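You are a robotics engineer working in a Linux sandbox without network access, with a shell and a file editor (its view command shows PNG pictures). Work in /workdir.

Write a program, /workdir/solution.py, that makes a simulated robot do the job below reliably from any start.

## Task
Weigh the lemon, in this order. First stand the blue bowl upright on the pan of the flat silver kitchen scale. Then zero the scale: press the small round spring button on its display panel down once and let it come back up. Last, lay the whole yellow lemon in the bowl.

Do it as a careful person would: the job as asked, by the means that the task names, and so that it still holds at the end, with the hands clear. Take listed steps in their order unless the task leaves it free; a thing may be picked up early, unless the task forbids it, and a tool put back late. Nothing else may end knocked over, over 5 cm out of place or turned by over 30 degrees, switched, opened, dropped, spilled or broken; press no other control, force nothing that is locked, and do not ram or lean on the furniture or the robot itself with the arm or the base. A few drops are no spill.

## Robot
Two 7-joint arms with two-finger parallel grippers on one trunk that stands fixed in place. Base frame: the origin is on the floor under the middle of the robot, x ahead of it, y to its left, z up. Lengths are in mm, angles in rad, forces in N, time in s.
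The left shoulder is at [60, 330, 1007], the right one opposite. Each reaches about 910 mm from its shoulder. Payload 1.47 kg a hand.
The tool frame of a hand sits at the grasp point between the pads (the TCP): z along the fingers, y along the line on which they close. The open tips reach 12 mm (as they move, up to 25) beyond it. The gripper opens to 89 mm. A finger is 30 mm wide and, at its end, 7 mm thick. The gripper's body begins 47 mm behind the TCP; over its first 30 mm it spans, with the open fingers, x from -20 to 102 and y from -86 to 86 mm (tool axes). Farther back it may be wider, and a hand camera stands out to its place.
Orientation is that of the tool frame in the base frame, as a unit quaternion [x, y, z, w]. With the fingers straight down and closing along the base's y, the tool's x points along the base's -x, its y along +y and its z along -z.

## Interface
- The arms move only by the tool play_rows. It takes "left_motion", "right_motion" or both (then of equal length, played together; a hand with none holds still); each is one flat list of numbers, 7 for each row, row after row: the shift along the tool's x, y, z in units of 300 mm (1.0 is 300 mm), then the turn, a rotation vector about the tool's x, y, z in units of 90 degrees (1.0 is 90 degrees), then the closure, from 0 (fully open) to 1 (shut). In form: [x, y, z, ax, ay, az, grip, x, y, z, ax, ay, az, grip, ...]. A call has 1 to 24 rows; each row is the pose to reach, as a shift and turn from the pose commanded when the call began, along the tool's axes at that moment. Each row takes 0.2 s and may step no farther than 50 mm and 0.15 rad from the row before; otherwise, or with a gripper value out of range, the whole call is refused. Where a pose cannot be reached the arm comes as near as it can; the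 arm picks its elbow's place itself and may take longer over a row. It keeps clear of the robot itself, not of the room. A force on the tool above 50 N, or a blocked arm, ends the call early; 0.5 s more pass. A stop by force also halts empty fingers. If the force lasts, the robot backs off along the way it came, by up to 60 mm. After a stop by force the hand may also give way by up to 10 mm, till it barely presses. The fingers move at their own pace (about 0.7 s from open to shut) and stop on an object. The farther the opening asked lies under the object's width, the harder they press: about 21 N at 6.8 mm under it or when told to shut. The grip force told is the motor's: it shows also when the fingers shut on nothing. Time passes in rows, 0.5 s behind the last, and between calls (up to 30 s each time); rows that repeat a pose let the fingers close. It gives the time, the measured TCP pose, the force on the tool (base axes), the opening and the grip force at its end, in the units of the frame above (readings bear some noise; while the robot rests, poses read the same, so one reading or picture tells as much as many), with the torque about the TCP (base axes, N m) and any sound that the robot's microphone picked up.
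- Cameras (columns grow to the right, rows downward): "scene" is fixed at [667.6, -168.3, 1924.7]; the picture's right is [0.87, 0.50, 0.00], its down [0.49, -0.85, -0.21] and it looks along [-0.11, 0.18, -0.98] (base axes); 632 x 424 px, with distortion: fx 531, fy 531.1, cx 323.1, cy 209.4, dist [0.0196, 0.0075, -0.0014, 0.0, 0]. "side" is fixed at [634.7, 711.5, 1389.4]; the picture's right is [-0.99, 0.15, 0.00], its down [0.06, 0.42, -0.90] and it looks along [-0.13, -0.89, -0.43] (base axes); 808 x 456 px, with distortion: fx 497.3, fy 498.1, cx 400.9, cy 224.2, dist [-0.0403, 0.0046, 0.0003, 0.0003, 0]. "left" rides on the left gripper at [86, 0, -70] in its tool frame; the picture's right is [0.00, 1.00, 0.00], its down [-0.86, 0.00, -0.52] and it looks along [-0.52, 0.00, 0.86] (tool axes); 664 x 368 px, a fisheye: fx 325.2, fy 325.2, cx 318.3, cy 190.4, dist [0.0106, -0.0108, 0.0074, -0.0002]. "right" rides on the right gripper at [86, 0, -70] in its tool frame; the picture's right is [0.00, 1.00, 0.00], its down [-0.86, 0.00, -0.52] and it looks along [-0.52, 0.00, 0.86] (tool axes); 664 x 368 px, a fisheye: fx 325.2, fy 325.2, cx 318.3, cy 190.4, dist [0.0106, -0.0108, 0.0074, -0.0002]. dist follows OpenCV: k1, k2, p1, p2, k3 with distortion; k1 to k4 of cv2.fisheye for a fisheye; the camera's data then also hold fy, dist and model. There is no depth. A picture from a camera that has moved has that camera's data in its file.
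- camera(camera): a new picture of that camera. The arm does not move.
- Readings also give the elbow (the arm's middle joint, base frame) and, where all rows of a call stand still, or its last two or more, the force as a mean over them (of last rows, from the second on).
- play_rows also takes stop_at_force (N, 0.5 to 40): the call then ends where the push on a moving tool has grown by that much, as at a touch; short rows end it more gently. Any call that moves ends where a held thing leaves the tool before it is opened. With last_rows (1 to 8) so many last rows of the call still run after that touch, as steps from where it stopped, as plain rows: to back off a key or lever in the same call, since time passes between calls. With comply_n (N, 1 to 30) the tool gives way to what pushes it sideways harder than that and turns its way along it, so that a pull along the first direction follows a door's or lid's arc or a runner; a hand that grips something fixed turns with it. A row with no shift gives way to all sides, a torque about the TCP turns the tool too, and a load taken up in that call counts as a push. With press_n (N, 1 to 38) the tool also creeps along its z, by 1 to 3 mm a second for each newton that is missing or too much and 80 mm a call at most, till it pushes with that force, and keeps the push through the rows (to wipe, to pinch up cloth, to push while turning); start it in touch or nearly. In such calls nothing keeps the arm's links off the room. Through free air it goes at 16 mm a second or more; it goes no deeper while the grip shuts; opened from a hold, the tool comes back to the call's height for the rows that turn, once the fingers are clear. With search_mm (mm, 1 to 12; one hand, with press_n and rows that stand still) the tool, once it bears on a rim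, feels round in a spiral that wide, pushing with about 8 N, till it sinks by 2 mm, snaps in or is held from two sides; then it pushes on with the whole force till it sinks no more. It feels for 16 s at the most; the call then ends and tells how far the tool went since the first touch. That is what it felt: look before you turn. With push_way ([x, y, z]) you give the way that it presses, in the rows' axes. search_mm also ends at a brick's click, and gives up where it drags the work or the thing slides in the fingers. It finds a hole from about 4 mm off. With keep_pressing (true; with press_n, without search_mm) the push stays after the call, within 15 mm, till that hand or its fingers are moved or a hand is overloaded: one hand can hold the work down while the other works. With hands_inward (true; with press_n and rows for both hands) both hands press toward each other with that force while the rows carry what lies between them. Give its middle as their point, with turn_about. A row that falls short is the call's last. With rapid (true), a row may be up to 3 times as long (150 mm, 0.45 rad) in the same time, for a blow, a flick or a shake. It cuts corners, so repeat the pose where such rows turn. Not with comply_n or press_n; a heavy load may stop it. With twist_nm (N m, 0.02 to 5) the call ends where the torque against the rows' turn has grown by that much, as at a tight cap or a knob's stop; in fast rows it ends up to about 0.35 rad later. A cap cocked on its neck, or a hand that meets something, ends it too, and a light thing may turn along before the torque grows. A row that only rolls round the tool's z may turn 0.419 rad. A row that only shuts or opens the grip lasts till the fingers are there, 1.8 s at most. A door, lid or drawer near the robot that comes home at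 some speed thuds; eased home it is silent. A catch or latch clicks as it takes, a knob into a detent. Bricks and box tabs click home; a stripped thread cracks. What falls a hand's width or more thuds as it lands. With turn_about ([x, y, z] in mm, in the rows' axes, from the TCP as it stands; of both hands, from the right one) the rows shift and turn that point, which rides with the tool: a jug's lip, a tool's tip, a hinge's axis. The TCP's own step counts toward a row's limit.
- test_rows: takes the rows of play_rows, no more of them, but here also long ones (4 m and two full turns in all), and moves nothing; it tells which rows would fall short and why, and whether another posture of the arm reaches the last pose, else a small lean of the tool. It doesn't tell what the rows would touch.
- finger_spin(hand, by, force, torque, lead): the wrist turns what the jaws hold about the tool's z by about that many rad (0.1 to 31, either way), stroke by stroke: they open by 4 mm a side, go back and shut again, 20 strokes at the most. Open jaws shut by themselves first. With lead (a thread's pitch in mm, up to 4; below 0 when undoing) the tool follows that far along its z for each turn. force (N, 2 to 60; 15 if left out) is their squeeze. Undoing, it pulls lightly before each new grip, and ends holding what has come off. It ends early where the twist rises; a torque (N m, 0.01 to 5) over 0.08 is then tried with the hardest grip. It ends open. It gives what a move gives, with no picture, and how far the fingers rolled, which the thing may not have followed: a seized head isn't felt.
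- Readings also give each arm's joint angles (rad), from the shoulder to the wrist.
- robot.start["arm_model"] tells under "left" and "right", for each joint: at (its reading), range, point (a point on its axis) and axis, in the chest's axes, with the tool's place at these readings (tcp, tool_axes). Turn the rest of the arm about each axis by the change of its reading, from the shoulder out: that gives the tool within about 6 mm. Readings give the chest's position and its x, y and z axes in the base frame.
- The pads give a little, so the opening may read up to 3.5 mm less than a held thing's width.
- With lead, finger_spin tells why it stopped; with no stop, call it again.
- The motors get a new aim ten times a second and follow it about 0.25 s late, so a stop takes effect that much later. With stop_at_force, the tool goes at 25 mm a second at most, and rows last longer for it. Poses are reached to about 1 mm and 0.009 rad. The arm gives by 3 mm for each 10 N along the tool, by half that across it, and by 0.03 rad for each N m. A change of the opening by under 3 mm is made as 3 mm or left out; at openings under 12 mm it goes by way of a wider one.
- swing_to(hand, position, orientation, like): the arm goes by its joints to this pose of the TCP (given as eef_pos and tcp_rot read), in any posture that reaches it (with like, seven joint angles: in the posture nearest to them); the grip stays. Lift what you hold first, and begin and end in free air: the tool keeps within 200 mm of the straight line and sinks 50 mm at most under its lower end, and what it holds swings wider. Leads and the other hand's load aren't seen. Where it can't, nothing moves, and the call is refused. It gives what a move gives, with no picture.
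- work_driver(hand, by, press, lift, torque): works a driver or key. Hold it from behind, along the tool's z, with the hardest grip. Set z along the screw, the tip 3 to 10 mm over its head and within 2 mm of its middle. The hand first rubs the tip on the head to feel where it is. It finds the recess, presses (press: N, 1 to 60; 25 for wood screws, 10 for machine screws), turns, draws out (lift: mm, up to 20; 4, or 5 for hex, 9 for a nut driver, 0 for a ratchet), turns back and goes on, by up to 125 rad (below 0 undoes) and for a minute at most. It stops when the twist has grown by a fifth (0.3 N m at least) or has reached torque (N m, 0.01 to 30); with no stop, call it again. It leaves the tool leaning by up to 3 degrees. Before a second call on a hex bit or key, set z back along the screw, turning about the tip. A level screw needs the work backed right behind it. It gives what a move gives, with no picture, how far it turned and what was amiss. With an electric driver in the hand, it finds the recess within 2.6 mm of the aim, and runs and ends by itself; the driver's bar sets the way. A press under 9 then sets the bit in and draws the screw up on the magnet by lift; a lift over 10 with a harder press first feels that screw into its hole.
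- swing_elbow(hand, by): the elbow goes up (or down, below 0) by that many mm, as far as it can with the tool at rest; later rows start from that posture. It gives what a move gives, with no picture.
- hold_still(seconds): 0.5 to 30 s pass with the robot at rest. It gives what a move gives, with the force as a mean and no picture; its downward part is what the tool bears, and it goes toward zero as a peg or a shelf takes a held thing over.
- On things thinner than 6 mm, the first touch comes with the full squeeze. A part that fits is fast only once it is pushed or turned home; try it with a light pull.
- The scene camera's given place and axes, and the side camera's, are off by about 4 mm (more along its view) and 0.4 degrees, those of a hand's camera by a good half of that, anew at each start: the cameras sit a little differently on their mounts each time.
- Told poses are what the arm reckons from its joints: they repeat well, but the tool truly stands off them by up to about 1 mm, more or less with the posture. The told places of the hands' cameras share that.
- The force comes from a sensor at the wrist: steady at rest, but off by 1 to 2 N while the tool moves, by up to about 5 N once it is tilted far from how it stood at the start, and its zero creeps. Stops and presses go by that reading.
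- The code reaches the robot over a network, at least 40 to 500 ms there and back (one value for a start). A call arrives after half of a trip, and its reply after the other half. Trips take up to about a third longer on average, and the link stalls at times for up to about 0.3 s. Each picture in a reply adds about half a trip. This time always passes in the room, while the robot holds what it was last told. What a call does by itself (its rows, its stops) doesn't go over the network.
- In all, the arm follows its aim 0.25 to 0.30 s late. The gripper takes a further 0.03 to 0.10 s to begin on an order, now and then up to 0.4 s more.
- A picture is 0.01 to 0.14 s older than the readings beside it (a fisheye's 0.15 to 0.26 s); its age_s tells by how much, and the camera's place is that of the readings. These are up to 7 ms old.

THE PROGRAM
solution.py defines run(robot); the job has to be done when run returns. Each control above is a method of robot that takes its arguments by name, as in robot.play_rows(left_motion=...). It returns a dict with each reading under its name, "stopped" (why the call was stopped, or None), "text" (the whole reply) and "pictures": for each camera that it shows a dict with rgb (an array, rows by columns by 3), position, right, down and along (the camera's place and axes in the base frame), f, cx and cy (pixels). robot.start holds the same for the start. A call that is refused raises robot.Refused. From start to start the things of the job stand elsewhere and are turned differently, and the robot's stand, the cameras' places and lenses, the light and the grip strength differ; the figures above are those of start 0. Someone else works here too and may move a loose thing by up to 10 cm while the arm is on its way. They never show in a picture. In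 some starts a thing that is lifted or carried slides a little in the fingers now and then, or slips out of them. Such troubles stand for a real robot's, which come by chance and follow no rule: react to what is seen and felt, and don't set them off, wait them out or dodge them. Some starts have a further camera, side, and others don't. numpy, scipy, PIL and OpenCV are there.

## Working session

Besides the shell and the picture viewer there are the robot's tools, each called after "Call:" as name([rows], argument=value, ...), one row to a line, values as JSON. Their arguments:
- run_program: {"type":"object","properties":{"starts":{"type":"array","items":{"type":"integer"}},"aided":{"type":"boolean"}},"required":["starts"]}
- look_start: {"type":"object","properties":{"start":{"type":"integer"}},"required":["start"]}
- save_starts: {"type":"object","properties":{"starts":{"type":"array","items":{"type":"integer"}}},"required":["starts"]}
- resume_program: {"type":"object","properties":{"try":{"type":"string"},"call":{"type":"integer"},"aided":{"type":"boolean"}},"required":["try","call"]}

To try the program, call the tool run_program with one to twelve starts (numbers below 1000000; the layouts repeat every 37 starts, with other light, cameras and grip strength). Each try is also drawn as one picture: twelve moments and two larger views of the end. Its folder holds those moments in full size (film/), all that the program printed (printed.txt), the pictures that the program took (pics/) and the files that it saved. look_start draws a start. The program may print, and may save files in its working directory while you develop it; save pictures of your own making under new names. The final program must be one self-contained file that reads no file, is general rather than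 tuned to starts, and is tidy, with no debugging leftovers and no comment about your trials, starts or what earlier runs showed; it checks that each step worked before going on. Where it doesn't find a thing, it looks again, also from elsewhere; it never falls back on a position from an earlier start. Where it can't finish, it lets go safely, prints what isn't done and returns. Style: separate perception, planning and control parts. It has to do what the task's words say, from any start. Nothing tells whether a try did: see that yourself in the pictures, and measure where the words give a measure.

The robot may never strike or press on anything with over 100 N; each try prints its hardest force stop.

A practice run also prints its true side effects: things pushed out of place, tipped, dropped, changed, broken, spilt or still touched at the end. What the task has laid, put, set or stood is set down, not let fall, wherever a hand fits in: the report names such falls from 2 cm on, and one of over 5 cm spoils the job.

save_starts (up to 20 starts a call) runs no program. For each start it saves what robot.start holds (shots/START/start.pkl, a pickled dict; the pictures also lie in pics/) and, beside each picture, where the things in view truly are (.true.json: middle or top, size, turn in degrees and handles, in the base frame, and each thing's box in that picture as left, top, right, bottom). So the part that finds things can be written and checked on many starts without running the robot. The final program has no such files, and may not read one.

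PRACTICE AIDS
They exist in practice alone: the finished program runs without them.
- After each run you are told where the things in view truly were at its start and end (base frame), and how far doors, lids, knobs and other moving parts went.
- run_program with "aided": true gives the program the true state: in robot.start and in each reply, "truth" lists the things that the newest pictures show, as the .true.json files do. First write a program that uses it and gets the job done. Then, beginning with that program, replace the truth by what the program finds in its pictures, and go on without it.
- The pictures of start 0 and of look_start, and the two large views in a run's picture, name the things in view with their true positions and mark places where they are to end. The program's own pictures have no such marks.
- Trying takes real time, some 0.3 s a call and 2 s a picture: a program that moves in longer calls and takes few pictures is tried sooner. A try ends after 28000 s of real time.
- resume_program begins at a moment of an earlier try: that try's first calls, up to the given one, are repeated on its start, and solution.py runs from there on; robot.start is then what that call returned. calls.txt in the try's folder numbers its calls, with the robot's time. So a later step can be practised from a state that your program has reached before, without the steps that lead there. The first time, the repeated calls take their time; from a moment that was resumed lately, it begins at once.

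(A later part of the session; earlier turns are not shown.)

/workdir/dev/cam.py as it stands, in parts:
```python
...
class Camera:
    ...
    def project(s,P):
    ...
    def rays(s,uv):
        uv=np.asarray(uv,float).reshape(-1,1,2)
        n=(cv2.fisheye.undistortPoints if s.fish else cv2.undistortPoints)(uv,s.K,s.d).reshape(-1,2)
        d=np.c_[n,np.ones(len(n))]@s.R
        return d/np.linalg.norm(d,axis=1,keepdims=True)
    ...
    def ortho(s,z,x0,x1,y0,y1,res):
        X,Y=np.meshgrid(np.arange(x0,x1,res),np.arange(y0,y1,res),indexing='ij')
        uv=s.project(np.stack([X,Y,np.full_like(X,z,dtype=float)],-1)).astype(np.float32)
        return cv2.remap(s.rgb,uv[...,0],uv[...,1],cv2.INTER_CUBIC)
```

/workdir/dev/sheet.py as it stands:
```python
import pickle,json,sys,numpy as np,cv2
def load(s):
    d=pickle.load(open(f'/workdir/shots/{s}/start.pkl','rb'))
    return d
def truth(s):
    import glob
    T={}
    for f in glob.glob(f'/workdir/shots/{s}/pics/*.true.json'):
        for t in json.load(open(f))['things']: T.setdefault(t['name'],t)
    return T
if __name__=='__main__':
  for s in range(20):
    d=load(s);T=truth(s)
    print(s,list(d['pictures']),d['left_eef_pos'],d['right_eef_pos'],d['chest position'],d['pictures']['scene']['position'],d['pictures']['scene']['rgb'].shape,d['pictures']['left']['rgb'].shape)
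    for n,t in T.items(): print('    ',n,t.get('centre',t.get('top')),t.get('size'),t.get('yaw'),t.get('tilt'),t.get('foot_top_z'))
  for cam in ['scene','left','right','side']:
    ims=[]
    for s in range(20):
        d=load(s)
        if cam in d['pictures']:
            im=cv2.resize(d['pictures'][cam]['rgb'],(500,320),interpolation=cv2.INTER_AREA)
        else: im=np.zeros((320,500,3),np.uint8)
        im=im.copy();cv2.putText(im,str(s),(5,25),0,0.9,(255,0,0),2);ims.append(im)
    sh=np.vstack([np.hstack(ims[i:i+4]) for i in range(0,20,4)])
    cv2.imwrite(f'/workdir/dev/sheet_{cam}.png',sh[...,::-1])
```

View /workdir/dev/z.png

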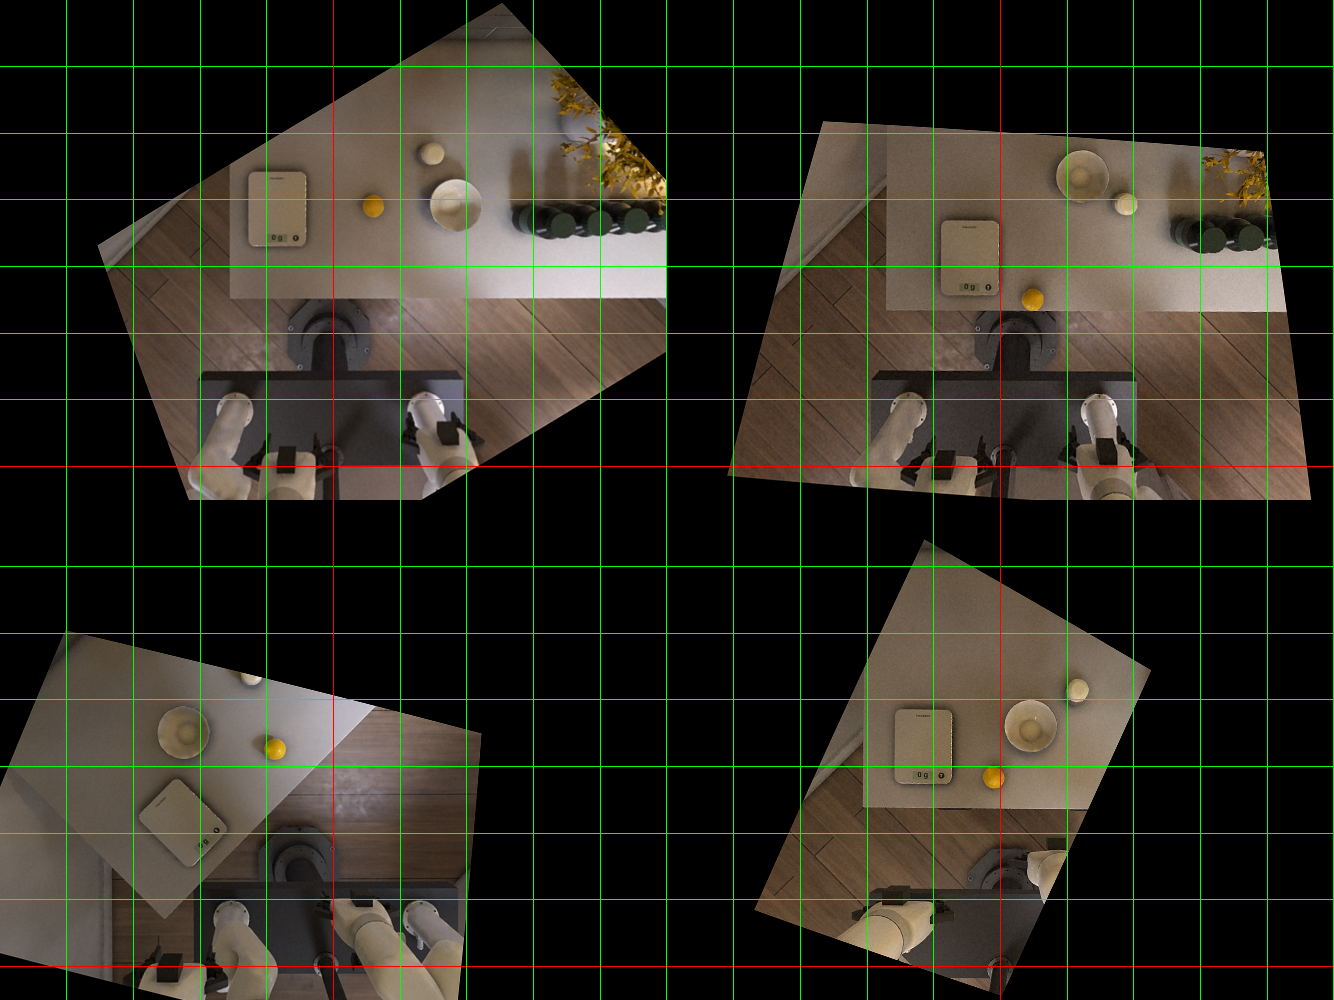

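```bash
cd /workdir; cat > dev/kin.py <<'E'
import numpy as np
from scipy.spatial.transform import Rotation as Rot
def skew(a): return np.array([[0,-a[2],a[1]],[a[2],0,-a[0]],[-a[1],a[0],0]])
class Kin:
    def __init__(s,m,cp,ca):
        A=np.array(ca,float).T; cp=np.array(cp,float)
        s.q0=np.array(m['at']); s.lo,s.hi=np.array(m['range']).T
        s.pt=np.array(m['point'])@A.T+cp; s.ax=np.array(m['axis'])@A.T; s.ax/=np.linalg.norm(s.ax,axis=1)[:,None]
        s.p0=A@np.array(m['tcp'])+cp; s.R0=A@np.array(m['tool_axes']).T
        s.K=np.array([skew(a) for a in s.ax]); s.K2=s.K@s.K
    def fk(s,q):
        n=len(q); R=np.tile(np.eye(3),(n,1,1)); t=np.zeros((n,3)); P=np.zeros((n,7,3)); W=np.zeros((n,7,3))
        for i in range(7):
            P[:,i]=R@s.pt[i]+t; W[:,i]=R@s.ax[i]
            d=(q[:,i]-s.q0[i])[:,None,None]
            R=R@(np.eye(3)+np.sin(d)*s.K[i]+(1-np.cos(d))*s.K2[i]); t=P[:,i]-R@s.pt[i]
        return R@s.p0+t,R@s.R0,P,W
E
cat > dev/k1.py <<'E'
import sys; sys.path.insert(0,'dev')
from sheet import *; from kin import *
np.set_printoptions(precision=1,suppress=True)
d=load(0)
for side in ['left','right']:
    k=Kin(d['arm_model'][side],d['chest position'],d['chest axes'])
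    for s in [3,8,13,17]:
        e=load(s); p,R,P,W=k.fk(np.array([e[side+'_joint angles']])); print(side,p[0],e[side+'_eef_pos'],P[0,3],e[side+'_elbow'],Rot.from_matrix(R[0]).as_quat().round(3).tolist())
    p,R,P,W=k.fk(np.zeros((1,7))); print(p,R.round(2),P,W.round(2))
E
python3 dev/k1.py
```

```text
left [ 303.8  102.1 1289.7] [303.7, 102.1, 1289.9] [  55.3  333.6 1304.6] [55.0, 334.1, 1304.9] [-0.0, 1.0, 0.0, -0.0]
left [ 458.8   64.2 1204.2] [458.2, 63.5, 1204.4] [ 140.8  286.8 1290.2] [140.9, 287.0, 1290.0] [-0.001, 1.0, -0.0, 0.0]
left [ 264.5  379.6 1302.9] [264.5, 379.9, 1302.7] [  25.3  205.6 1275.2] [25.9, 206.1, 1275.0] [-0.001, 1.0, 0.002, 0.0]
left [ 259.   383.8 1249.3] [259.2, 384.0, 1249.1] [   4.9  174.3 1254.7] [5.2, 174.0, 1255.1] [0.0, 1.0, -0.002, -0.001]
[[ -41.   330.  1889.3]] [[[-1.  0. -0.]
  [-0. -1.  0.]
  [-0.  0.  1.]]] [[[  59.9  330.  1007. ]
  [  59.9  330.  1007. ]
  [  59.9  330.  1300. ]
  [ 112.5  330.  1300. ]
  [  34.9  330.  1642.5]
  [  34.9  330.  1642.5]
  [ -41.   330.  1739.5]]] [[[ 0.  0. -1.]
  [-0.  1.  0.]
  [ 0.  0. -1.]
  [-0.  1. -0.]
  [ 0. -0. -1.]
  [-0.  1. -0.]
  [ 0. -0. -1.]]]
right [ 332.7 -208.  1213.5] [332.3, -207.4, 1213.3] [  40.1 -446.2 1280.4] [39.9, -445.9, 1280.1] [0.0, 1.0, -0.0, 0.0]
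right [ 298.4 -253.8 1275.2] [298.5, -253.1, 1275.3] [  40.4 -454.3 1276.8] [41.1, -454.0, 1276.9] [-0.0, 1.0, -0.001, -0.0]
right [ 317.1   45.7 1173.7] [317.2, 45.0, 1174.4] [  87.6 -289.4 1300.6] [87.0, -289.9, 1300.9] [-0.0, 1.0, 0.0, -0.0]
right [ 390.8    4.6 1174.2] [391.0, 4.1, 1174.2] [ 106.8 -283.9 1297.4] [106.9, -283.9, 1297.1] [-0.001, 1.0, 0.0, 0.0]
[[ -40.8 -330.  1889.4]] [[[-1.  0.  0.]
  [-0. -1.  0.]
  [ 0.  0.  1.]]] [[[  60.1 -330.  1007. ]
  [  60.1 -330.  1007. ]
  [  60.1 -330.  1300. ]
  [ 112.6 -330.  1300. ]
  [  35.1 -330.  1642.6]
  [  35.1 -330.  1642.6]
  [ -40.8 -330.  1739.6]]] [[[ 0.  0.  1.]
  [-0.  1.  0.]
  [ 0. -0.  1.]
  [-0.  1. -0.]
  [ 0.  0.  1.]
  [-0.  1. -0.]
  [ 0.  0.  1.]]]
```

```bash
cd /workdir
cat > solution.py <<'E'
import numpy as np, cv2, pickle
from scipy.spatial.transform import Rotation as Rot
UP=np.array([0,0,1.])
def unit(v): return np.asarray(v,float)/np.linalg.norm(v)
def frame(z,y):
    z=unit(z); y=unit(y-z*(y@z)); return Rot.from_matrix(np.c_[np.cross(y,z),y,z])
class B:
    def __init__(s,r): s.r=r; s.last=r.start; s.grip={'left':0,'right':0}; s.n=0
    def pose(s,h): return np.array(s.last[h+'_eef_pos']),Rot.from_quat(s.last[h+'_tcp_rot'])
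    def rep(s,h,tag):
        l=s.last; print(tag,l['t'],l[h+'_eef_pos'],'F',l[h+'_contact_force'],'T',l[h+'_wrist_torque'],'open',l[h+'_opening'],l[h+'_grasp_force'],l['stopped'],l[h+'_joint angles'])
    def go(s,h,p,R=None,grip=None,step=30,hold=0,**kw):
        p0,R0=s.pose(h); R=R or R0
        if grip is not None: s.grip[h]=grip
        d=R0.inv().apply(np.array(p)-p0); w=(R0.inv()*R).as_rotvec()
        n=int(max(1,np.ceil(np.linalg.norm(d)/step),np.ceil(np.linalg.norm(w)/0.13)))
        if n+hold>24:
            s.go(h,(p0+p)/2,R0*Rot.from_rotvec(w/2),None,step); return s.go(h,p,R,None,step,hold,**kw)
        rows=[]
        for i in list(range(1,n+1))+[n]*hold: rows+=list(d*i/n/300)+list(w*i/n/(np.pi/2))+[s.grip[h]]
        s.last=s.r.play_rows(**{h+'_motion':[float(x) for x in rows]},**kw); s.rep(h,'go')
    def swing(s,h,p,R):
        s.last=s.r.swing_to(hand=h,position=[float(x) for x in p],orientation=R.as_quat().tolist()); s.rep(h,'swing')
    def still(s,h,t=0.6):
        s.last=s.r.hold_still(seconds=t); s.rep(h,'still')
    def pic(s,*cams):
        for c in cams:
            o=s.r.camera(camera=c); s.n+=1
            if s.n==1: print(o.keys(), o['text'])
def run(robot):
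    b=B(robot); T={t['name']:t for t in robot.start['truth']} if isinstance(robot.start['truth'],list) else robot.start['truth']
    print(T)
    bowl=np.array(T['cereal bowl']['centre']); pan=np.array(T['kitchen scale pan']['top']); btn=np.array(T['kitchen scale tare button']['handles'][0]); lem=np.array(T['lemon']['centre'])
    D=Rot.from_quat([0,1,0,0])
    b.go('left',[320,420,1280],D,step=45)
    print(b.last.keys(), b.last['pictures'].keys(), b.last['text'])
    a=np.radians(20)
    def rim(c,zrim):
        u=np.r_[unit(np.array([60,-330])-c[:2]),0]
        z=-np.sin(a)*u-np.cos(a)*UP
        return np.r_[c[:2],zrim]+u*72+z*3, frame(z,u), z
    p,R,z=rim(bowl,983)
    print(robot.test_rows(right_motion=[0,0,0,0,0,1.0,0]))
    b.swing('right',p-z*130,R); b.pic('right','side')
    b.go('right',p-z*55,R,grip=0.6); b.pic('right')
    b.go('right',p,R,step=15); b.still('right'); b.pic('right','side')
    b.go('right',p,R,grip=1,hold=3); b.still('right'); b.pic('right','side')
    b.go('right',p+UP*40,R,step=10); b.still('right'); b.pic('right','side')
    p2,R2,z2=rim(pan,1001)
    b.go('right',p2+UP*22,R2,step=20); b.still('right'); b.pic('right','side','scene')
    b.go('right',p2-UP*8,R2,step=3,stop_at_force=2.0); print(b.last['text']); b.still('right'); b.pic('right','side')
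    b.go('right',b.pose('right')[0],grip=0.7,hold=3); b.still('right')
    b.go('right',p2-z2*100,R2,step=20); b.pic('right','side','scene')
    b.swing('right',[330,-400,1280],D)
    u=np.r_[unit(btn[:2]-pan[:2]),0]
    Rb=frame(-UP,np.cross(-UP,u))
    b.swing('left',btn+UP*140,Rb); b.pic('left')
    b.go('left',btn+UP*90,Rb,grip=1,hold=4); b.pic('left','side')
    b.go('left',btn+UP*40,Rb); b.still('left'); b.pic('left','side')
    b.go('left',btn+UP*10,Rb,step=2,stop_at_force=1.0); print(b.last['text']); b.still('left'); b.pic('side')
    q=b.pose('left')[0]
    for i in range(12):
        b.last=robot.play_rows(left_motion=[0,0,0.7/300,0,0,0,1]); b.still('left')
        print([t for t in b.last.get('truth',[]) if 'button' in t['name']], b.last['text'].split('\n')[-1])
        if abs(b.last['left_contact_force'][2])>20: break
    b.go('left',btn+UP*90,Rb); b.pic('left','side')
    b.swing('left',[320,420,1280],D)
    b.swing('right',lem+UP*200,D); b.pic('right')
    b.go('right',lem+UP*90,D,grip=0); b.pic('right')
    b.go('right',lem+UP*90,D*Rot.from_rotvec([0,0,-1.57]),grip=0); b.pic('right','scene')
E
echo ok
```

```text
ok
```

Call:
run_program(starts=[0], aided=true)

```text
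start 0: the program ran to its end; ended at 87 s after 82 calls; force stops 0; side effects: none; picture: runs/002_start0/film.png
truly, at the start (base frame, mm): cereal bowl middle [810.0, -59.0, 949.0], turned 57.0 degrees; kitchen scale pan top [601.0, 110.0, 933.0], turned -90.0 degrees; kitchen scale tare button middle [497.0, 55.0, 934.0], slid to -0.0 (shut 0.0, open 2.0); lemon middle [562.0, -234.0, 941.0], turned 144.0 degrees; kitchen scale middle [583.0, 110.0, 924.0], turned -90.0 degrees
truly, at the end (base frame, mm): cereal bowl middle [604.0, 113.0, 967.0], turned 76.0 degrees; kitchen scale pan top [601.0, 110.0, 933.0], turned -90.0 degrees; kitchen scale tare button middle [497.0, 55.0, 934.0], slid to -0.0 (shut 0.0, open 2.0); lemon middle [562.0, -234.0, 941.0], turned 144.0 degrees; dial middle [743.0, -340.0, 963.0], turned to 0.0 degrees (shut 0.0, open 355.0); kitchen timer middle [743.0, -340.0, 932.0], turned -135.0 degrees; pantry drawer middle [652.0, -325.0, 765.0], slid to 0.0 (shut 0.0, open 400.0); green jar lid middle [670.0, -515.0, 1075.0], turned -82.0 degrees; nettle tea jar middle [670.0, -515.0, 994.0], turned -82.0 degrees; kitchen scale middle [583.0, 110.0, 924.0], turned -90.0 degrees; green jar lid middle [676.0, -608.0, 1075.0], turned -84.0 degrees; fennel tea jar middle [676.0, -608.0, 994.0], turned -84.0 degrees
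truly, parts that move: kitchen scale tare button slides from 0 (shut) to 2 (open) mm: -0 at the start, -0 to 2 on the way, -0 at the end; dial turns from 0 (shut) to 355 (open) degrees: 0 at the start, 0 to 0 on the way, 0 at the end; baking drawer slides from 0 (shut) to 400 (open) mm: 0 at the start, 0 to 0 on the way, 0 at the end; pantry drawer slides from 0 (shut) to 400 (open) mm: 0 at the start, 0 to 0 on the way, 0 at the end
oves': 'slides', 'axis': [0.0, 0.0, -1.0], 'now': 2.0, 'shut_open': [0.0, 2.0]}] chest axes: [[1.0, 0.0, 0.0002], [0.0, 1.0, 0.0], [-0.0002, 0.0, 1.0]]
still 65.6 [497.4, 55.4, 957.8] F [-2.1, 1.5, 7.6] T [0.03, 0.05, -0.01] open 0.0 15.2 None [0.536, 0.162, 0.026, 1.869, -0.003, 1.108, -2.093]
[{'name': 'kitchen scale tare button', 'centre': [497.0, 55.0, 932.0], 'handles': [[497.0, 55.0, 933.0]], 'moves': 'slides', 'axis': [0.0, 0.0, -1.0], 'now': 2.0, 'shut_open': [0.0, 2.0]}] chest axes: [[1.0, 0.0, 0.0002], [0.0, 1.0, 0.0], [-0.0002, 0.0, 1.0]]
still 67.6 [497.4, 55.4, 957.8] F [-2.8, 2.0, 9.1] T [0.04, 0.07, -0.01] open 0.0 15.0 None [0.536, 0.162, 0.026, 1.871, -0.003, 1.107, -2.093]
[{'name': 'kitchen scale tare button', 'centre': [497.0, 55.0, 932.0], 'handles': [[497.0, 55.0, 933.0]], 'moves': 'slides', 'axis': [0.0, 0.0, -1.0], 'now': 2.0, 'shut_open': [0.0, 2.0]}] chest axes: [[1.0, 0.0, 0.0002], [0.0, 1.0, 0.0], [-0.0002, 0.0, 1.0]]
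still 69.6 [497.4, 55.4, 957.8] F [-3.5, 2.4, 10.8] T [0.04, 0.09, -0.01] open 0.0 15.4 None [0.534, 0.162, 0.028, 1.871, -0.003, 1.107, -2.093]
[{'name': 'kitchen scale tare button', 'centre': [497.0, 55.0, 932.0], 'handles': [[497.0, 55.0, 933.0]], 'moves': 'slides', 'axis': [0.0, 0.0, -1.0], 'now': 2.0, 'shut_open': [0.0, 2.0]}] chest axes: [[1.0, 0.0, 0.0003], [0.0, 1.0, 0.0], [-0.0003, 0.0, 1.0]]
still 71.6 [497.4, 55.4, 957.8] F [-3.6, 2.2, 10.7] T [0.06, 0.07, -0.01] open 0.0 15.3 None [0.534, 0.162, 0.028, 1.871, -0.003, 1.107, -2.093]
[{'name': 'kitchen scale tare button', 'centre': [497.0, 55.0, 932.0], 'handles': [[497.0, 55.0, 933.0]], 'moves': 'slides', 'axis': [0.0, 0.0, -1.0], 'now': 2.0, 'shut_open': [0.0, 2.0]}] chest axes: [[1.0, 0.0, 0.0003], [0.0, 1.0, 0.0], [-0.0003, 0.0, 1.0]]
go 72.8 [496.8, 54.8, 1019.0] F [0.0, -0.2, -0.2] T [0.0, -0.02, -0.02] open 0.0 17.6 None [0.532, 0.131, 0.037, 1.733, -0.012, 1.279, -2.075]
swing 79.0 [320.1, 419.9, 1279.8] F [0.0, -0.1, 0.0] T [0.0, -0.01, -0.02] open 0.0 17.2 None [-1.121, -0.473, 0.429, 1.47, 0.216, 2.1, 2.517]
swing 81.9 [562.6, -234.0, 1140.6] F [-0.2, 0.2, -0.2] T [-0.03, -0.05, -0.03] open 26.2 0.0 None [-2.093, -1.037, 1.096, 1.244, 1.138, 2.142, 2.684]
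go 83.5 [561.7, -234.5, 1031.9] F [-0.7, 0.4, -0.2] T [-0.06, -0.11, -0.01] open 88.9 0.0 None [-1.934, -1.255, 1.129, 1.621, 1.203, 1.969, 2.587]
go 87.0 [562.4, -233.4, 1031.2] F [-0.5, 0.4, -0.1] T [-0.04, -0.07, -0.01] open 88.9 0.1 None [-1.859, -1.093, 1.253, 1.637, 1.056, 1.817, 1.068]
```

```bash
cd /workdir; ls runs/002_start0 runs/002_start0/pics | head -120 | tr '\n' ' '; grep -v "^{'cereal\|^left_\|^right_\|^chest" runs/002_start0/printed.txt | sed "s/\[{'name': 'kitchen scale tare button'.*'now'/now/; s/'shut_open.*//" | cut -c1-260
```

```text
runs/002_start0: calls.txt film film.png pics printed.txt solution.py  runs/002_start0/pics: 000_left.json 000_left.png 000_right.json 000_right.png 000_scene.json 000_scene.png 000_side.json 000_side.png 005_right.json 005_right.png 006_side.json 006_side.png 008_right.json 008_right.png 011_right.json 011_right.png 012_side.json 012_side.png 016_right.json 016_right.png 017_side.json 017_side.png 020_right.json 020_right.png 021_side.json 021_side.png 025_right.json 025_right.png 026_side.json 026_side.png 027_scene.json 027_scene.png 030_right.json 030_right.png 031_side.json 031_side.png 036_right.json 036_right.png 037_side.json 037_side.png 038_scene.json 038_scene.png 042_left.json 042_left.png 044_left.json 044_left.png 045_side.json 045_side.png 049_left.json 049_left.png 050_side.json 050_side.png 053_side.json 053_side.png 084_left.json 084_left.png 085_side.json 085_side.png 089_right.json 089_right.png 091_right.json 091_right.png 094_right.json 094_right.png 095_scene.json 095_scene.png go 2.2 [320.5, 419.6, 1279.5] F [0.2, -0.2, -0.1] T [0.0, 0.02, 0.0] open 88.9 0.0 None [0.93, -0.611, -0.586, 1.454, -0.393, 2.176, -2.943]
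dict_keys(['stopped', 'text', 't', 'left_eef_pos', 'left_tcp_rot', 'left_contact_force', 'left_wrist_torque', 'left_opening', 'left_grasp_force', 'left_joint angles', 'left_elbow', 'right_eef_pos', 'right_tcp_rot', 'right_contact_force', 'right_wrist_torque', 
left joints allow a turn about the tool's z of: [0.873, -6.283]
{'stopped': None, 'text': 'every row is in reach', 'every row is in reach': '', 'truth': [{'name': 'cereal bowl', 'centre': [810.0, -59.0, 949.0], 'size': [150.0, 148.0, 68.0], 'yaw': 57.0, 'tilt': 0, 'foot_top_z': [915.0, 983.0]}, {'name': 'kitchen scale pan'
swing 7.3 [701.6, -98.4, 1102.3] F [-0.1, 0.1, -0.1] T [-0.02, -0.05, -0.02] open 88.9 0.0 None [0.782, 0.562, -0.698, 1.114, 0.41, 1.236, 1.384]
dict_keys(['stopped', 'text', 'taken', 'truth', 'pictures']) taken
go 8.8 [725.6, -89.6, 1032.3] F [0.1, 0.2, -0.2] T [-0.03, -0.02, -0.03] open 35.3 0.0 None [0.761, 0.648, -0.654, 1.183, 0.452, 1.086, 1.358]
go 10.4 [743.0, -82.7, 979.6] F [0.3, -0.1, -0.5] T [-0.01, 0.0, -0.02] open 35.3 0.1 None [0.721, 0.737, -0.607, 1.18, 0.494, 1.004, 1.33]
still 11.6 [743.0, -82.5, 979.8] F [0.0, 0.2, -0.4] T [-0.03, -0.04, -0.02] open 35.3 0.1 None [0.721, 0.737, -0.607, 1.18, 0.494, 1.004, 1.33]
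go 14.1 [743.2, -82.9, 980.2] F [0.1, 0.5, -0.1] T [-0.16, 0.22, -0.04] open 12.9 21.0 None [0.723, 0.744, -0.614, 1.168, 0.485, 1.014, 1.346]
still 15.3 [742.9, -83.3, 980.5] F [-0.3, 0.0, 0.0] T [-0.09, 0.16, -0.03] open 12.9 20.6 None [0.724, 0.742, -0.614, 1.168, 0.483, 1.016, 1.346]
go 17.0 [743.2, -83.4, 1020.3] F [-0.1, 0.2, -4.2] T [-0.1, 0.16, -0.02] open 12.9 20.3 None [0.703, 0.721, -0.616, 1.087, 0.469, 1.093, 1.365]
still 18.1 [742.9, -83.5, 1020.6] F [-0.2, 0.2, -3.8] T [-0.1, 0.15, -0.03] open 12.9 20.9 None [0.705, 0.719, -0.616, 1.091, 0.469, 1.093, 1.365]
go 22.4 [546.7, 65.3, 1018.8] F [0.0, 0.2, -3.9] T [-0.16, 0.13, -0.03] open 12.9 21.0 None [1.182, 0.291, -0.569, 1.691, 0.213, 0.859, 1.438]
still 23.6 [546.7, 65.2, 1018.9] F [-0.1, 0.3, -3.9] T [-0.18, 0.13, -0.03] open 12.9 20.5 None [1.182, 0.291, -0.569, 1.691, 0.213, 0.859, 1.438]
go 26.7 [545.8, 65.3, 995.0] F [-0.4, 0.4, -2.5] T [-0.19, 0.11, -0.04] open 12.9 20.8 stopped in row 10 (right hand): the force on the tool changed by as much as was asked; the commanded pose now lies on the row's line, as far along as the tool got [1.176, 0.
t: 26.7
right joints allow a turn about the tool's z of: [2.094, -4.712]
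stopped in row 10 (right hand): the force on the tool changed by as much as was asked; the commanded pose now lies on the row's line, as far along as the tool got
still 27.9 [546.0, 65.4, 995.0] F [-0.4, 0.4, -3.0] T [-0.2, 0.13, -0.04] open 12.9 20.9 None [1.176, 0.304, -0.555, 1.744, 0.227, 0.794, 1.428]
go 29.7 [546.0, 65.4, 995.1] F [-0.2, 0.2, -0.5] T [-0.01, -0.08, -0.04] open 26.2 0.1 None [1.173, 0.311, -0.555, 1.731, 0.23, 0.81, 1.426]
still 30.9 [546.1, 65.4, 995.0] F [-0.1, 0.1, -0.5] T [0.01, -0.07, -0.03] open 26.2 0.0 None [1.173, 0.311, -0.555, 1.731, 0.23, 0.81, 1.426]
go 32.7 [518.9, 43.8, 1091.9] F [-0.2, 0.6, -0.4] T [-0.07, -0.05, -0.06] open 26.2 0.1 None [1.21, 0.129, -0.565, 1.667, 0.093, 1.016, 1.51]
swing 35.7 [329.9, -399.7, 1280.5] F [-0.4, 0.4, -0.2] T [-0.07, -0.08, -0.01] open 26.2 0.1 None [-0.34, -0.393, 0.051, 1.473, 0.026, 2.059, 2.864]
swing 38.2 [497.0, 56.1, 1076.7] F [0.3, 0.4, -0.2] T [-0.06, 0.05, -0.01] open 88.9 0.0 None [0.548, 0.133, 0.012, 1.567, 0.0, 1.443, -2.094]
go 40.9 [496.8, 53.5, 1025.4] F [0.1, 0.0, 0.1] T [0.0, 0.0, -0.01] open 0.0 16.9 None [0.543, 0.127, 0.019, 1.721, 0.002, 1.29, -2.094]
go 42.2 [497.4, 55.5, 976.4] F [-0.5, 0.3, 0.4] T [-0.05, -0.07, -0.01] open 0.0 17.1 None [0.538, 0.15, 0.024, 1.831, -0.003, 1.161, -2.093]
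still 43.4 [497.3, 55.5, 976.2] F [0.1, 0.0, 0.1] T [-0.01, 0.0, 0.0] open 0.0 16.9 None [0.538, 0.148, 0.024, 1.833, -0.003, 1.161, -2.093]
go 46.4 [497.4, 55.3, 959.8] F [0.1, 0.1, 0.9] T [-0.03, -0.01, -0.01] open 0.0 14.8 stopped in row 11 (left hand): the force on the tool changed by as much as was asked; the commanded pose now lies on the row's line, as far along as the tool got [0.536, 0.162
t: 46.4
left joints allow a turn about the tool's z of: [0.873, -5.236]
heard: click
stopped in row 11 (left hand): the force on the tool changed by as much as was asked; the commanded pose now lies on the row's line, as far along as the tool got
still 47.6 [497.4, 55.3, 959.8] F [0.0, 0.2, 0.9] T [-0.04, 0.0, -0.02] open 0.0 14.8 None [0.536, 0.162, 0.026, 1.864, -0.003, 1.115, -2.093]
still 49.7 [497.3, 55.4, 959.1] F [0.2, 0.0, 1.5] T [-0.02, -0.01, -0.02] open 0.0 15.2 None [0.536, 0.162, 0.026, 1.866, -0.003, 1.114, -2.093]
now: 0.6, 
still 51.7 [497.3, 55.4, 958.7] F [0.1, 0.2, 1.8] T [-0.03, -0.01, -0.02] open 0.0 15.2 None [0.536, 0.162, 0.026, 1.868, -0.003, 1.114, -2.093]
now: 1.1, 
still 53.7 [497.4, 55.3, 958.5] F [0.1, 0.1, 2.0] T [-0.02, -0.01, -0.01] open 0.0 15.1 None [0.536, 0.162, 0.026, 1.868, -0.003, 1.112, -2.093]
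now: 1.4, 
still 55.7 [497.5, 55.4, 958.0] F [0.2, 0.1, 2.3] T [-0.02, 0.01, 0.01] open 0.0 15.0 None [0.536, 0.164, 0.026, 1.868, -0.003, 1.11, -2.093]
now: 1.9, 
still 57.7 [497.4, 55.4, 957.9] F [-0.7, 0.5, 4.1] T [0.01, 0.01, -0.01] open 0.0 14.6 None [0.536, 0.162, 0.026, 1.869, -0.003, 1.11, -2.093]
now: 2.0, 
still 59.6 [497.4, 55.4, 957.9] F [-0.7, 0.5, 4.2] T [0.0, 0.0, -0.01] open 0.0 15.0 None [0.536, 0.162, 0.026, 1.869, -0.003, 1.11, -2.093]
now: 2.0, 
still 61.6 [497.4, 55.4, 957.9] F [-1.5, 1.0, 5.8] T [0.02, 0.02, -0.01] open 0.0 14.6 None [0.536, 0.162, 0.026, 1.869, -0.003, 1.108, -2.093]
now: 2.0, 
still 63.6 [497.4, 55.4, 957.8] F [-2.2, 1.6, 7.4] T [0.01, 0.04, -0.01] open 0.0 15.1 None [0.536, 0.162, 0.026, 1.869, -0.003, 1.108, -2.093]
now: 2.0, 
still 65.6 [497.4, 55.4, 957.8] F [-2.1, 1.5, 7.6] T [0.03, 0.05, -0.01] open 0.0 15.2 None [0.536, 0.162, 0.026, 1.869, -0.003, 1.108, -2.093]
now: 2.0, 
still 67.6 [497.4, 55.4, 957.8] F [-2.8, 2.0, 9.1] T [0.04, 0.07, -0.01] open 0.0 15.0 None [0.536, 0.162, 0.026, 1.871, -0.003, 1.107, -2.093]
now: 2.0, 
still 69.6 [497.4, 55.4, 957.8] F [-3.5, 2.4, 10.8] T [0.04, 0.09, -0.01] open 0.0 15.4 None [0.534, 0.162, 0.028, 1.871, -0.003, 1.107, -2.093]
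now: 2.0, 
still 71.6 [497.4, 55.4, 957.8] F [-3.6, 2.2, 10.7] T [0.06, 0.07, -0.01] open 0.0 15.3 None [0.534, 0.162, 0.028, 1.871, -0.003, 1.107, -2.093]
now: 2.0, 
go 72.8 [496.8, 54.8, 1019.0] F [0.0, -0.2, -0.2] T [0.0, -0.02, -0.02] open 0.0 17.6 None [0.532, 0.131, 0.037, 1.733, -0.012, 1.279, -2.075]
swing 79.0 [320.1, 419.9, 1279.8] F [0.0, -0.1, 0.0] T [0.0, -0.01, -0.02] open 0.0 17.2 None [-1.121, -0.473, 0.429, 1.47, 0.216, 2.1, 2.517]
swing 81.9 [562.6, -234.0, 1140.6] F [-0.2, 0.2, -0.2] T [-0.03, -0.05, -0.03] open 26.2 0.0 None [-2.093, -1.037, 1.096, 1.244, 1.138, 2.142, 2.684]
go 83.5 [561.7, -234.5, 1031.9] F [-0.7, 0.4, -0.2] T [-0.06, -0.11, -0.01] open 88.9 0.0 None [-1.934, -1.255, 1.129, 1.621, 1.203, 1.969, 2.587]
go 87.0 [562.4, -233.4, 1031.2] F [-0.5, 0.4, -0.1] T [-0.04, -0.07, -0.01] open 88.9 0.1 None [-1.859, -1.093, 1.253, 1.637, 1.056, 1.817, 1.068]
```

View /workdir/runs/002_start0/film.png

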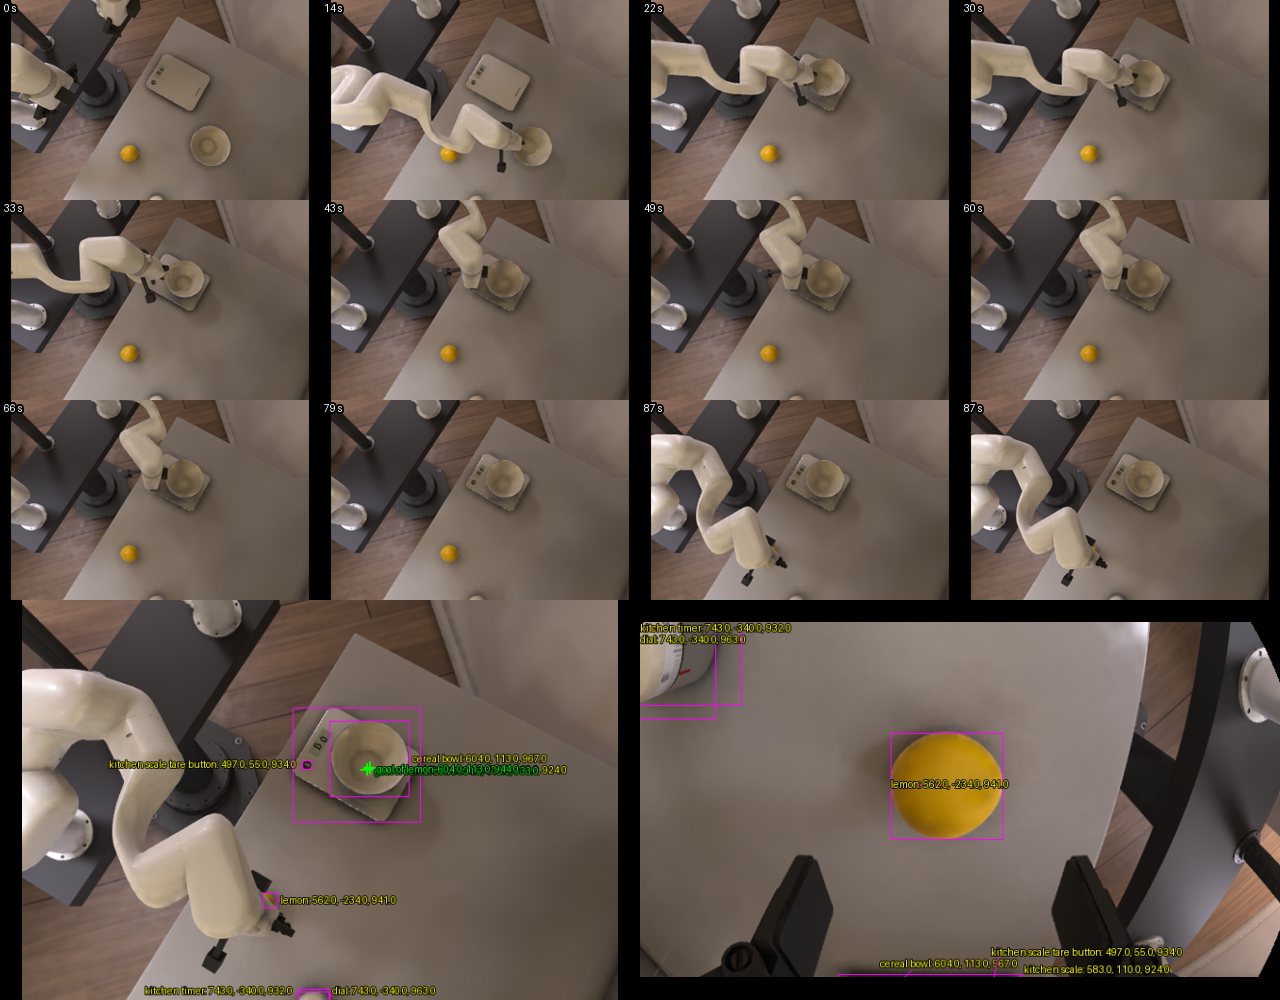

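```bash
cd /workdir; cat > dev/mont.py <<'E'
import sys,glob,cv2,numpy as np,os
run=sys.argv[1]; names=sys.argv[2].split(','); cols=int(sys.argv[3]) if len(sys.argv)>3 else 3; W=int(sys.argv[4]) if len(sys.argv)>4 else 600
fs=[]
for n in names: fs+=sorted(glob.glob(f'{run}/pics/*{n}*.png'))
ims=[]
for f in fs:
    im=cv2.resize(cv2.imread(f),(W,int(W*0.56)),interpolation=cv2.INTER_AREA); cv2.putText(im,os.path.basename(f)[:-4],(5,18),0,0.6,(0,255,0),1); ims.append(im)
while len(ims)%cols: ims.append(ims[0]*0)
cv2.imwrite('/workdir/dev/z.png',np.vstack([np.hstack(ims[i:i+cols]) for i in range(0,len(ims),cols)]))
E
python3 dev/mont.py runs/002_start0 005_,008_,011_,016_,020_,025_,036_,042_,044_,049_,084_,089_,091_,021_,053_; grep -n "heard" runs/002_start0/printed.txt runs/002_start0/calls.txt| cut -c1-200; sed -n 2p runs/002_start0/printed.txt | cut -c1-100;  sed -n 3p runs/002_start0/printed.txt | cut -c250-900; head -20 runs/002_start0/calls.txt | cut -c1-150
```

```text
runs/002_start0/printed.txt:87:heard: click
go 2.2 [320.5, 419.6, 1279.5] F [0.2, -0.2, -0.1] T [0.0, 0.02, 0.0] open 88.9 0.0 None [0.93, -0.61
t_torque', 'right_opening', 'right_grasp_force', 'right_joint angles', 'right_elbow', "left joints allow a turn about the tool's z of", 'chest position', 'chest axes', 'truth', 'pictures']) dict_keys([]) t: 2.2
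1 2.2 s play_rows
2 2.3 s test_rows
3 7.3 s swing_to
4 7.4 s camera
5 7.6 s camera
6 8.8 s play_rows
7 8.9 s camera
8 10.4 s play_rows
9 11.6 s hold_still
10 11.6 s camera
11 11.8 s camera
12 14.1 s play_rows
13 15.3 s hold_still
14 15.4 s camera
15 15.5 s camera
16 17.0 s play_rows
17 18.1 s hold_still
18 18.2 s camera
19 18.4 s camera
20 22.4 s play_rows
```

View /workdir/dev/z.png

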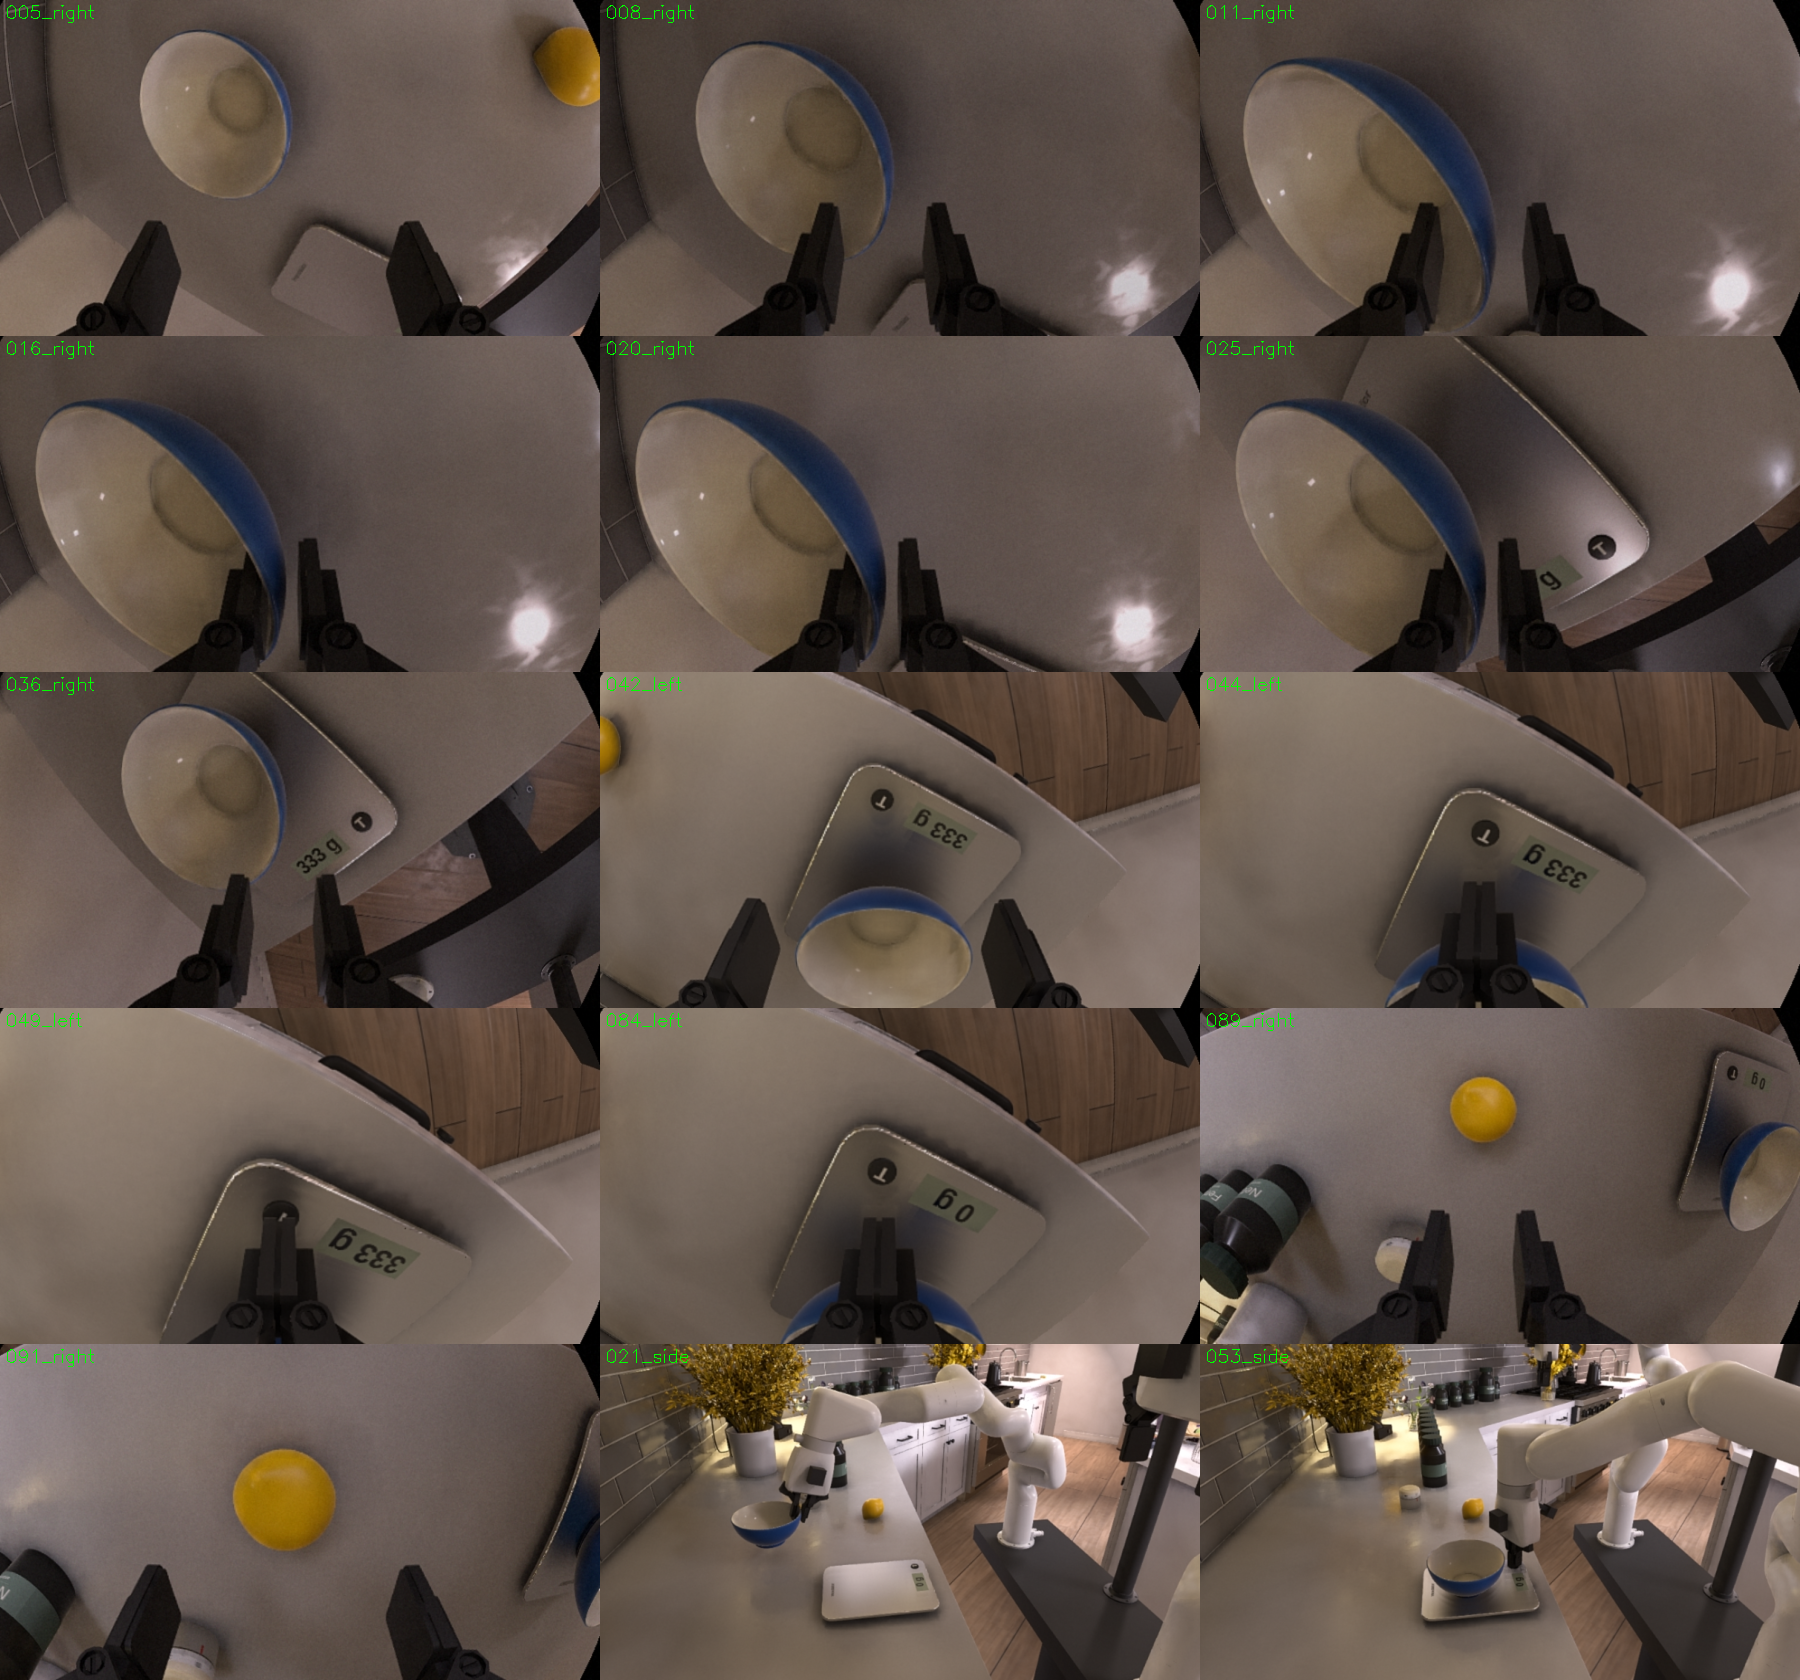

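```bash
cd /workdir
cat > dev/lem.py <<'E'
import sys; sys.path.insert(0,'dev')
from sheet import *; from cam import *
from scipy.optimize import least_squares
def pic(path):
    p=json.load(open(path+'.json')); p['rgb']=cv2.imread(path+'.png')[...,::-1].copy(); return Camera(p)
def outline(c,pos):
    im=cv2.GaussianBlur(c.rgb.astype(np.float32),(0,0),0.8); y=(np.minimum(im[...,0],im[...,1]*1.3)-im[...,2])/(im[...,0]+15)
    m=(y>0.55).astype(np.uint8); u=c.project(np.array([pos]))[0]
    if not(0<u[0]<m.shape[1] and 0<u[1]<m.shape[0]): return None
    cs=cv2.findContours(m,cv2.RETR_EXTERNAL,cv2.CHAIN_APPROX_NONE)[0]
    for k in cs:
        if cv2.pointPolygonTest(k,(float(u[0]),float(u[1])),False)>0: return c.rays(k[:,0].astype(float))
def fit(cams,pos):
    obs=[(c.pos,outline(c,pos)) for c in cams]; obs=[o for o in obs if o[1] is not None]
    def res(x):
        ax=np.array([np.cos(x[3])*np.cos(x[4]),np.sin(x[3])*np.cos(x[4]),np.sin(x[4])])
        M=np.eye(3)+(x[5]/x[6]-1)*np.outer(ax,ax); r=[]
        for i,(o,d) in enumerate(obs):
            oo=M@(o-x[:3]-x[7+3*i:10+3*i]); dd=d@M; dd/=np.linalg.norm(dd,axis=1)[:,None]
            r.append((np.linalg.norm(np.cross(oo,dd),axis=1)-x[5])*5/np.sqrt(len(d)))
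        return np.r_[np.concatenate(r),x[7:]*0.1]
    b=min((least_squares(res,np.r_[pos,a,0.5,30,36,np.zeros(3*len(obs))]) for a in (0,1.5,3,4.5)),key=lambda b:b.cost)
    x=b.x; 
    el=np.degrees(np.arcsin(np.sin(x[4]))); az=np.degrees(np.arctan2(np.sin(x[3])*np.cos(x[4]),np.cos(x[3])*np.cos(x[4])))
    if el<0: el=-el;az+=180
    return (x[:3]-pos).round(1),round(az%360),round(el),x[5:7].round(1),round(b.cost,1)
if __name__=='__main__':
    print(fit([pic('runs/002_start0/pics/'+n) for n in ['089_right','091_right','094_right','021_side','027_scene']],np.array([562,-234,941.])))
    for s in [3,4,7,9,11,14,15,17,18]:
        d=load(s);T=truth(s)['lemon']; r=fit([Camera(p) for p in d['pictures'].values()],np.array(T['centre'])); print(s,T['yaw'],r,(r[1]-T['yaw'])%360)
    ims=[]
    for n in ['042_left','084_left','036_right']:
        c=pic('runs/002_start0/pics/'+n); o=c.ortho(933.5,460,560,10,210,0.25)
        for x in range(0,400,40): cv2.line(o,(0,x),(6,x),(255,0,0))
        for y in range(0,800,40): cv2.line(o,(y,0),(y,6),(255,0,0))
        ims.append(o)
    cv2.imwrite('dev/z.png',np.vstack(ims)[...,::-1])
E
python3 dev/lem.py
```

```text
(array([-3.8, -5.2, 21.6]), 204, 35, array([26.4, 29.8]), np.float64(68.0))
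3 -124.0 (array([-3.4, -4.8, 10.9]), 302, 34, array([27.5, 32.6]), np.float64(61.0)) 66.0
4 -124.0 (array([-8.8,  3.6, 19.1]), 307, 26, array([25.9, 30.7]), np.float64(67.5)) 71.0
7 -109.0 (array([-3.5,  1.7, 11.9]), 320, 34, array([27.4, 33.1]), np.float64(69.4)) 69.0
9 122.0 (array([-5. ,  1.8, 10.6]), 184, 29, array([27.7, 32.1]), np.float64(45.3)) 62.0
11 108.0 (array([ 0.2, -3.8, 11.5]), 340, 3, array([27.1, 31. ]), np.float64(145.2)) 232.0
14 -86.0 (array([-11.2,  11. ,  28.8]), 342, 26, array([25.3, 31.5]), np.float64(96.8)) 68.0
15 53.0 (array([-6.2,  1.2,  9.6]), 216, 69, array([28.7, 25.8]), np.float64(38.7)) 163.0
17 133.0 (array([ 2.2, -7.6, 17.4]), 197, 14, array([27. , 30.9]), np.float64(59.8)) 64.0
18 26.0 (array([  1.7, -21.7,  48.4]), 96, 72, array([23.9, 31. ]), np.float64(441.8)) 70.0
```

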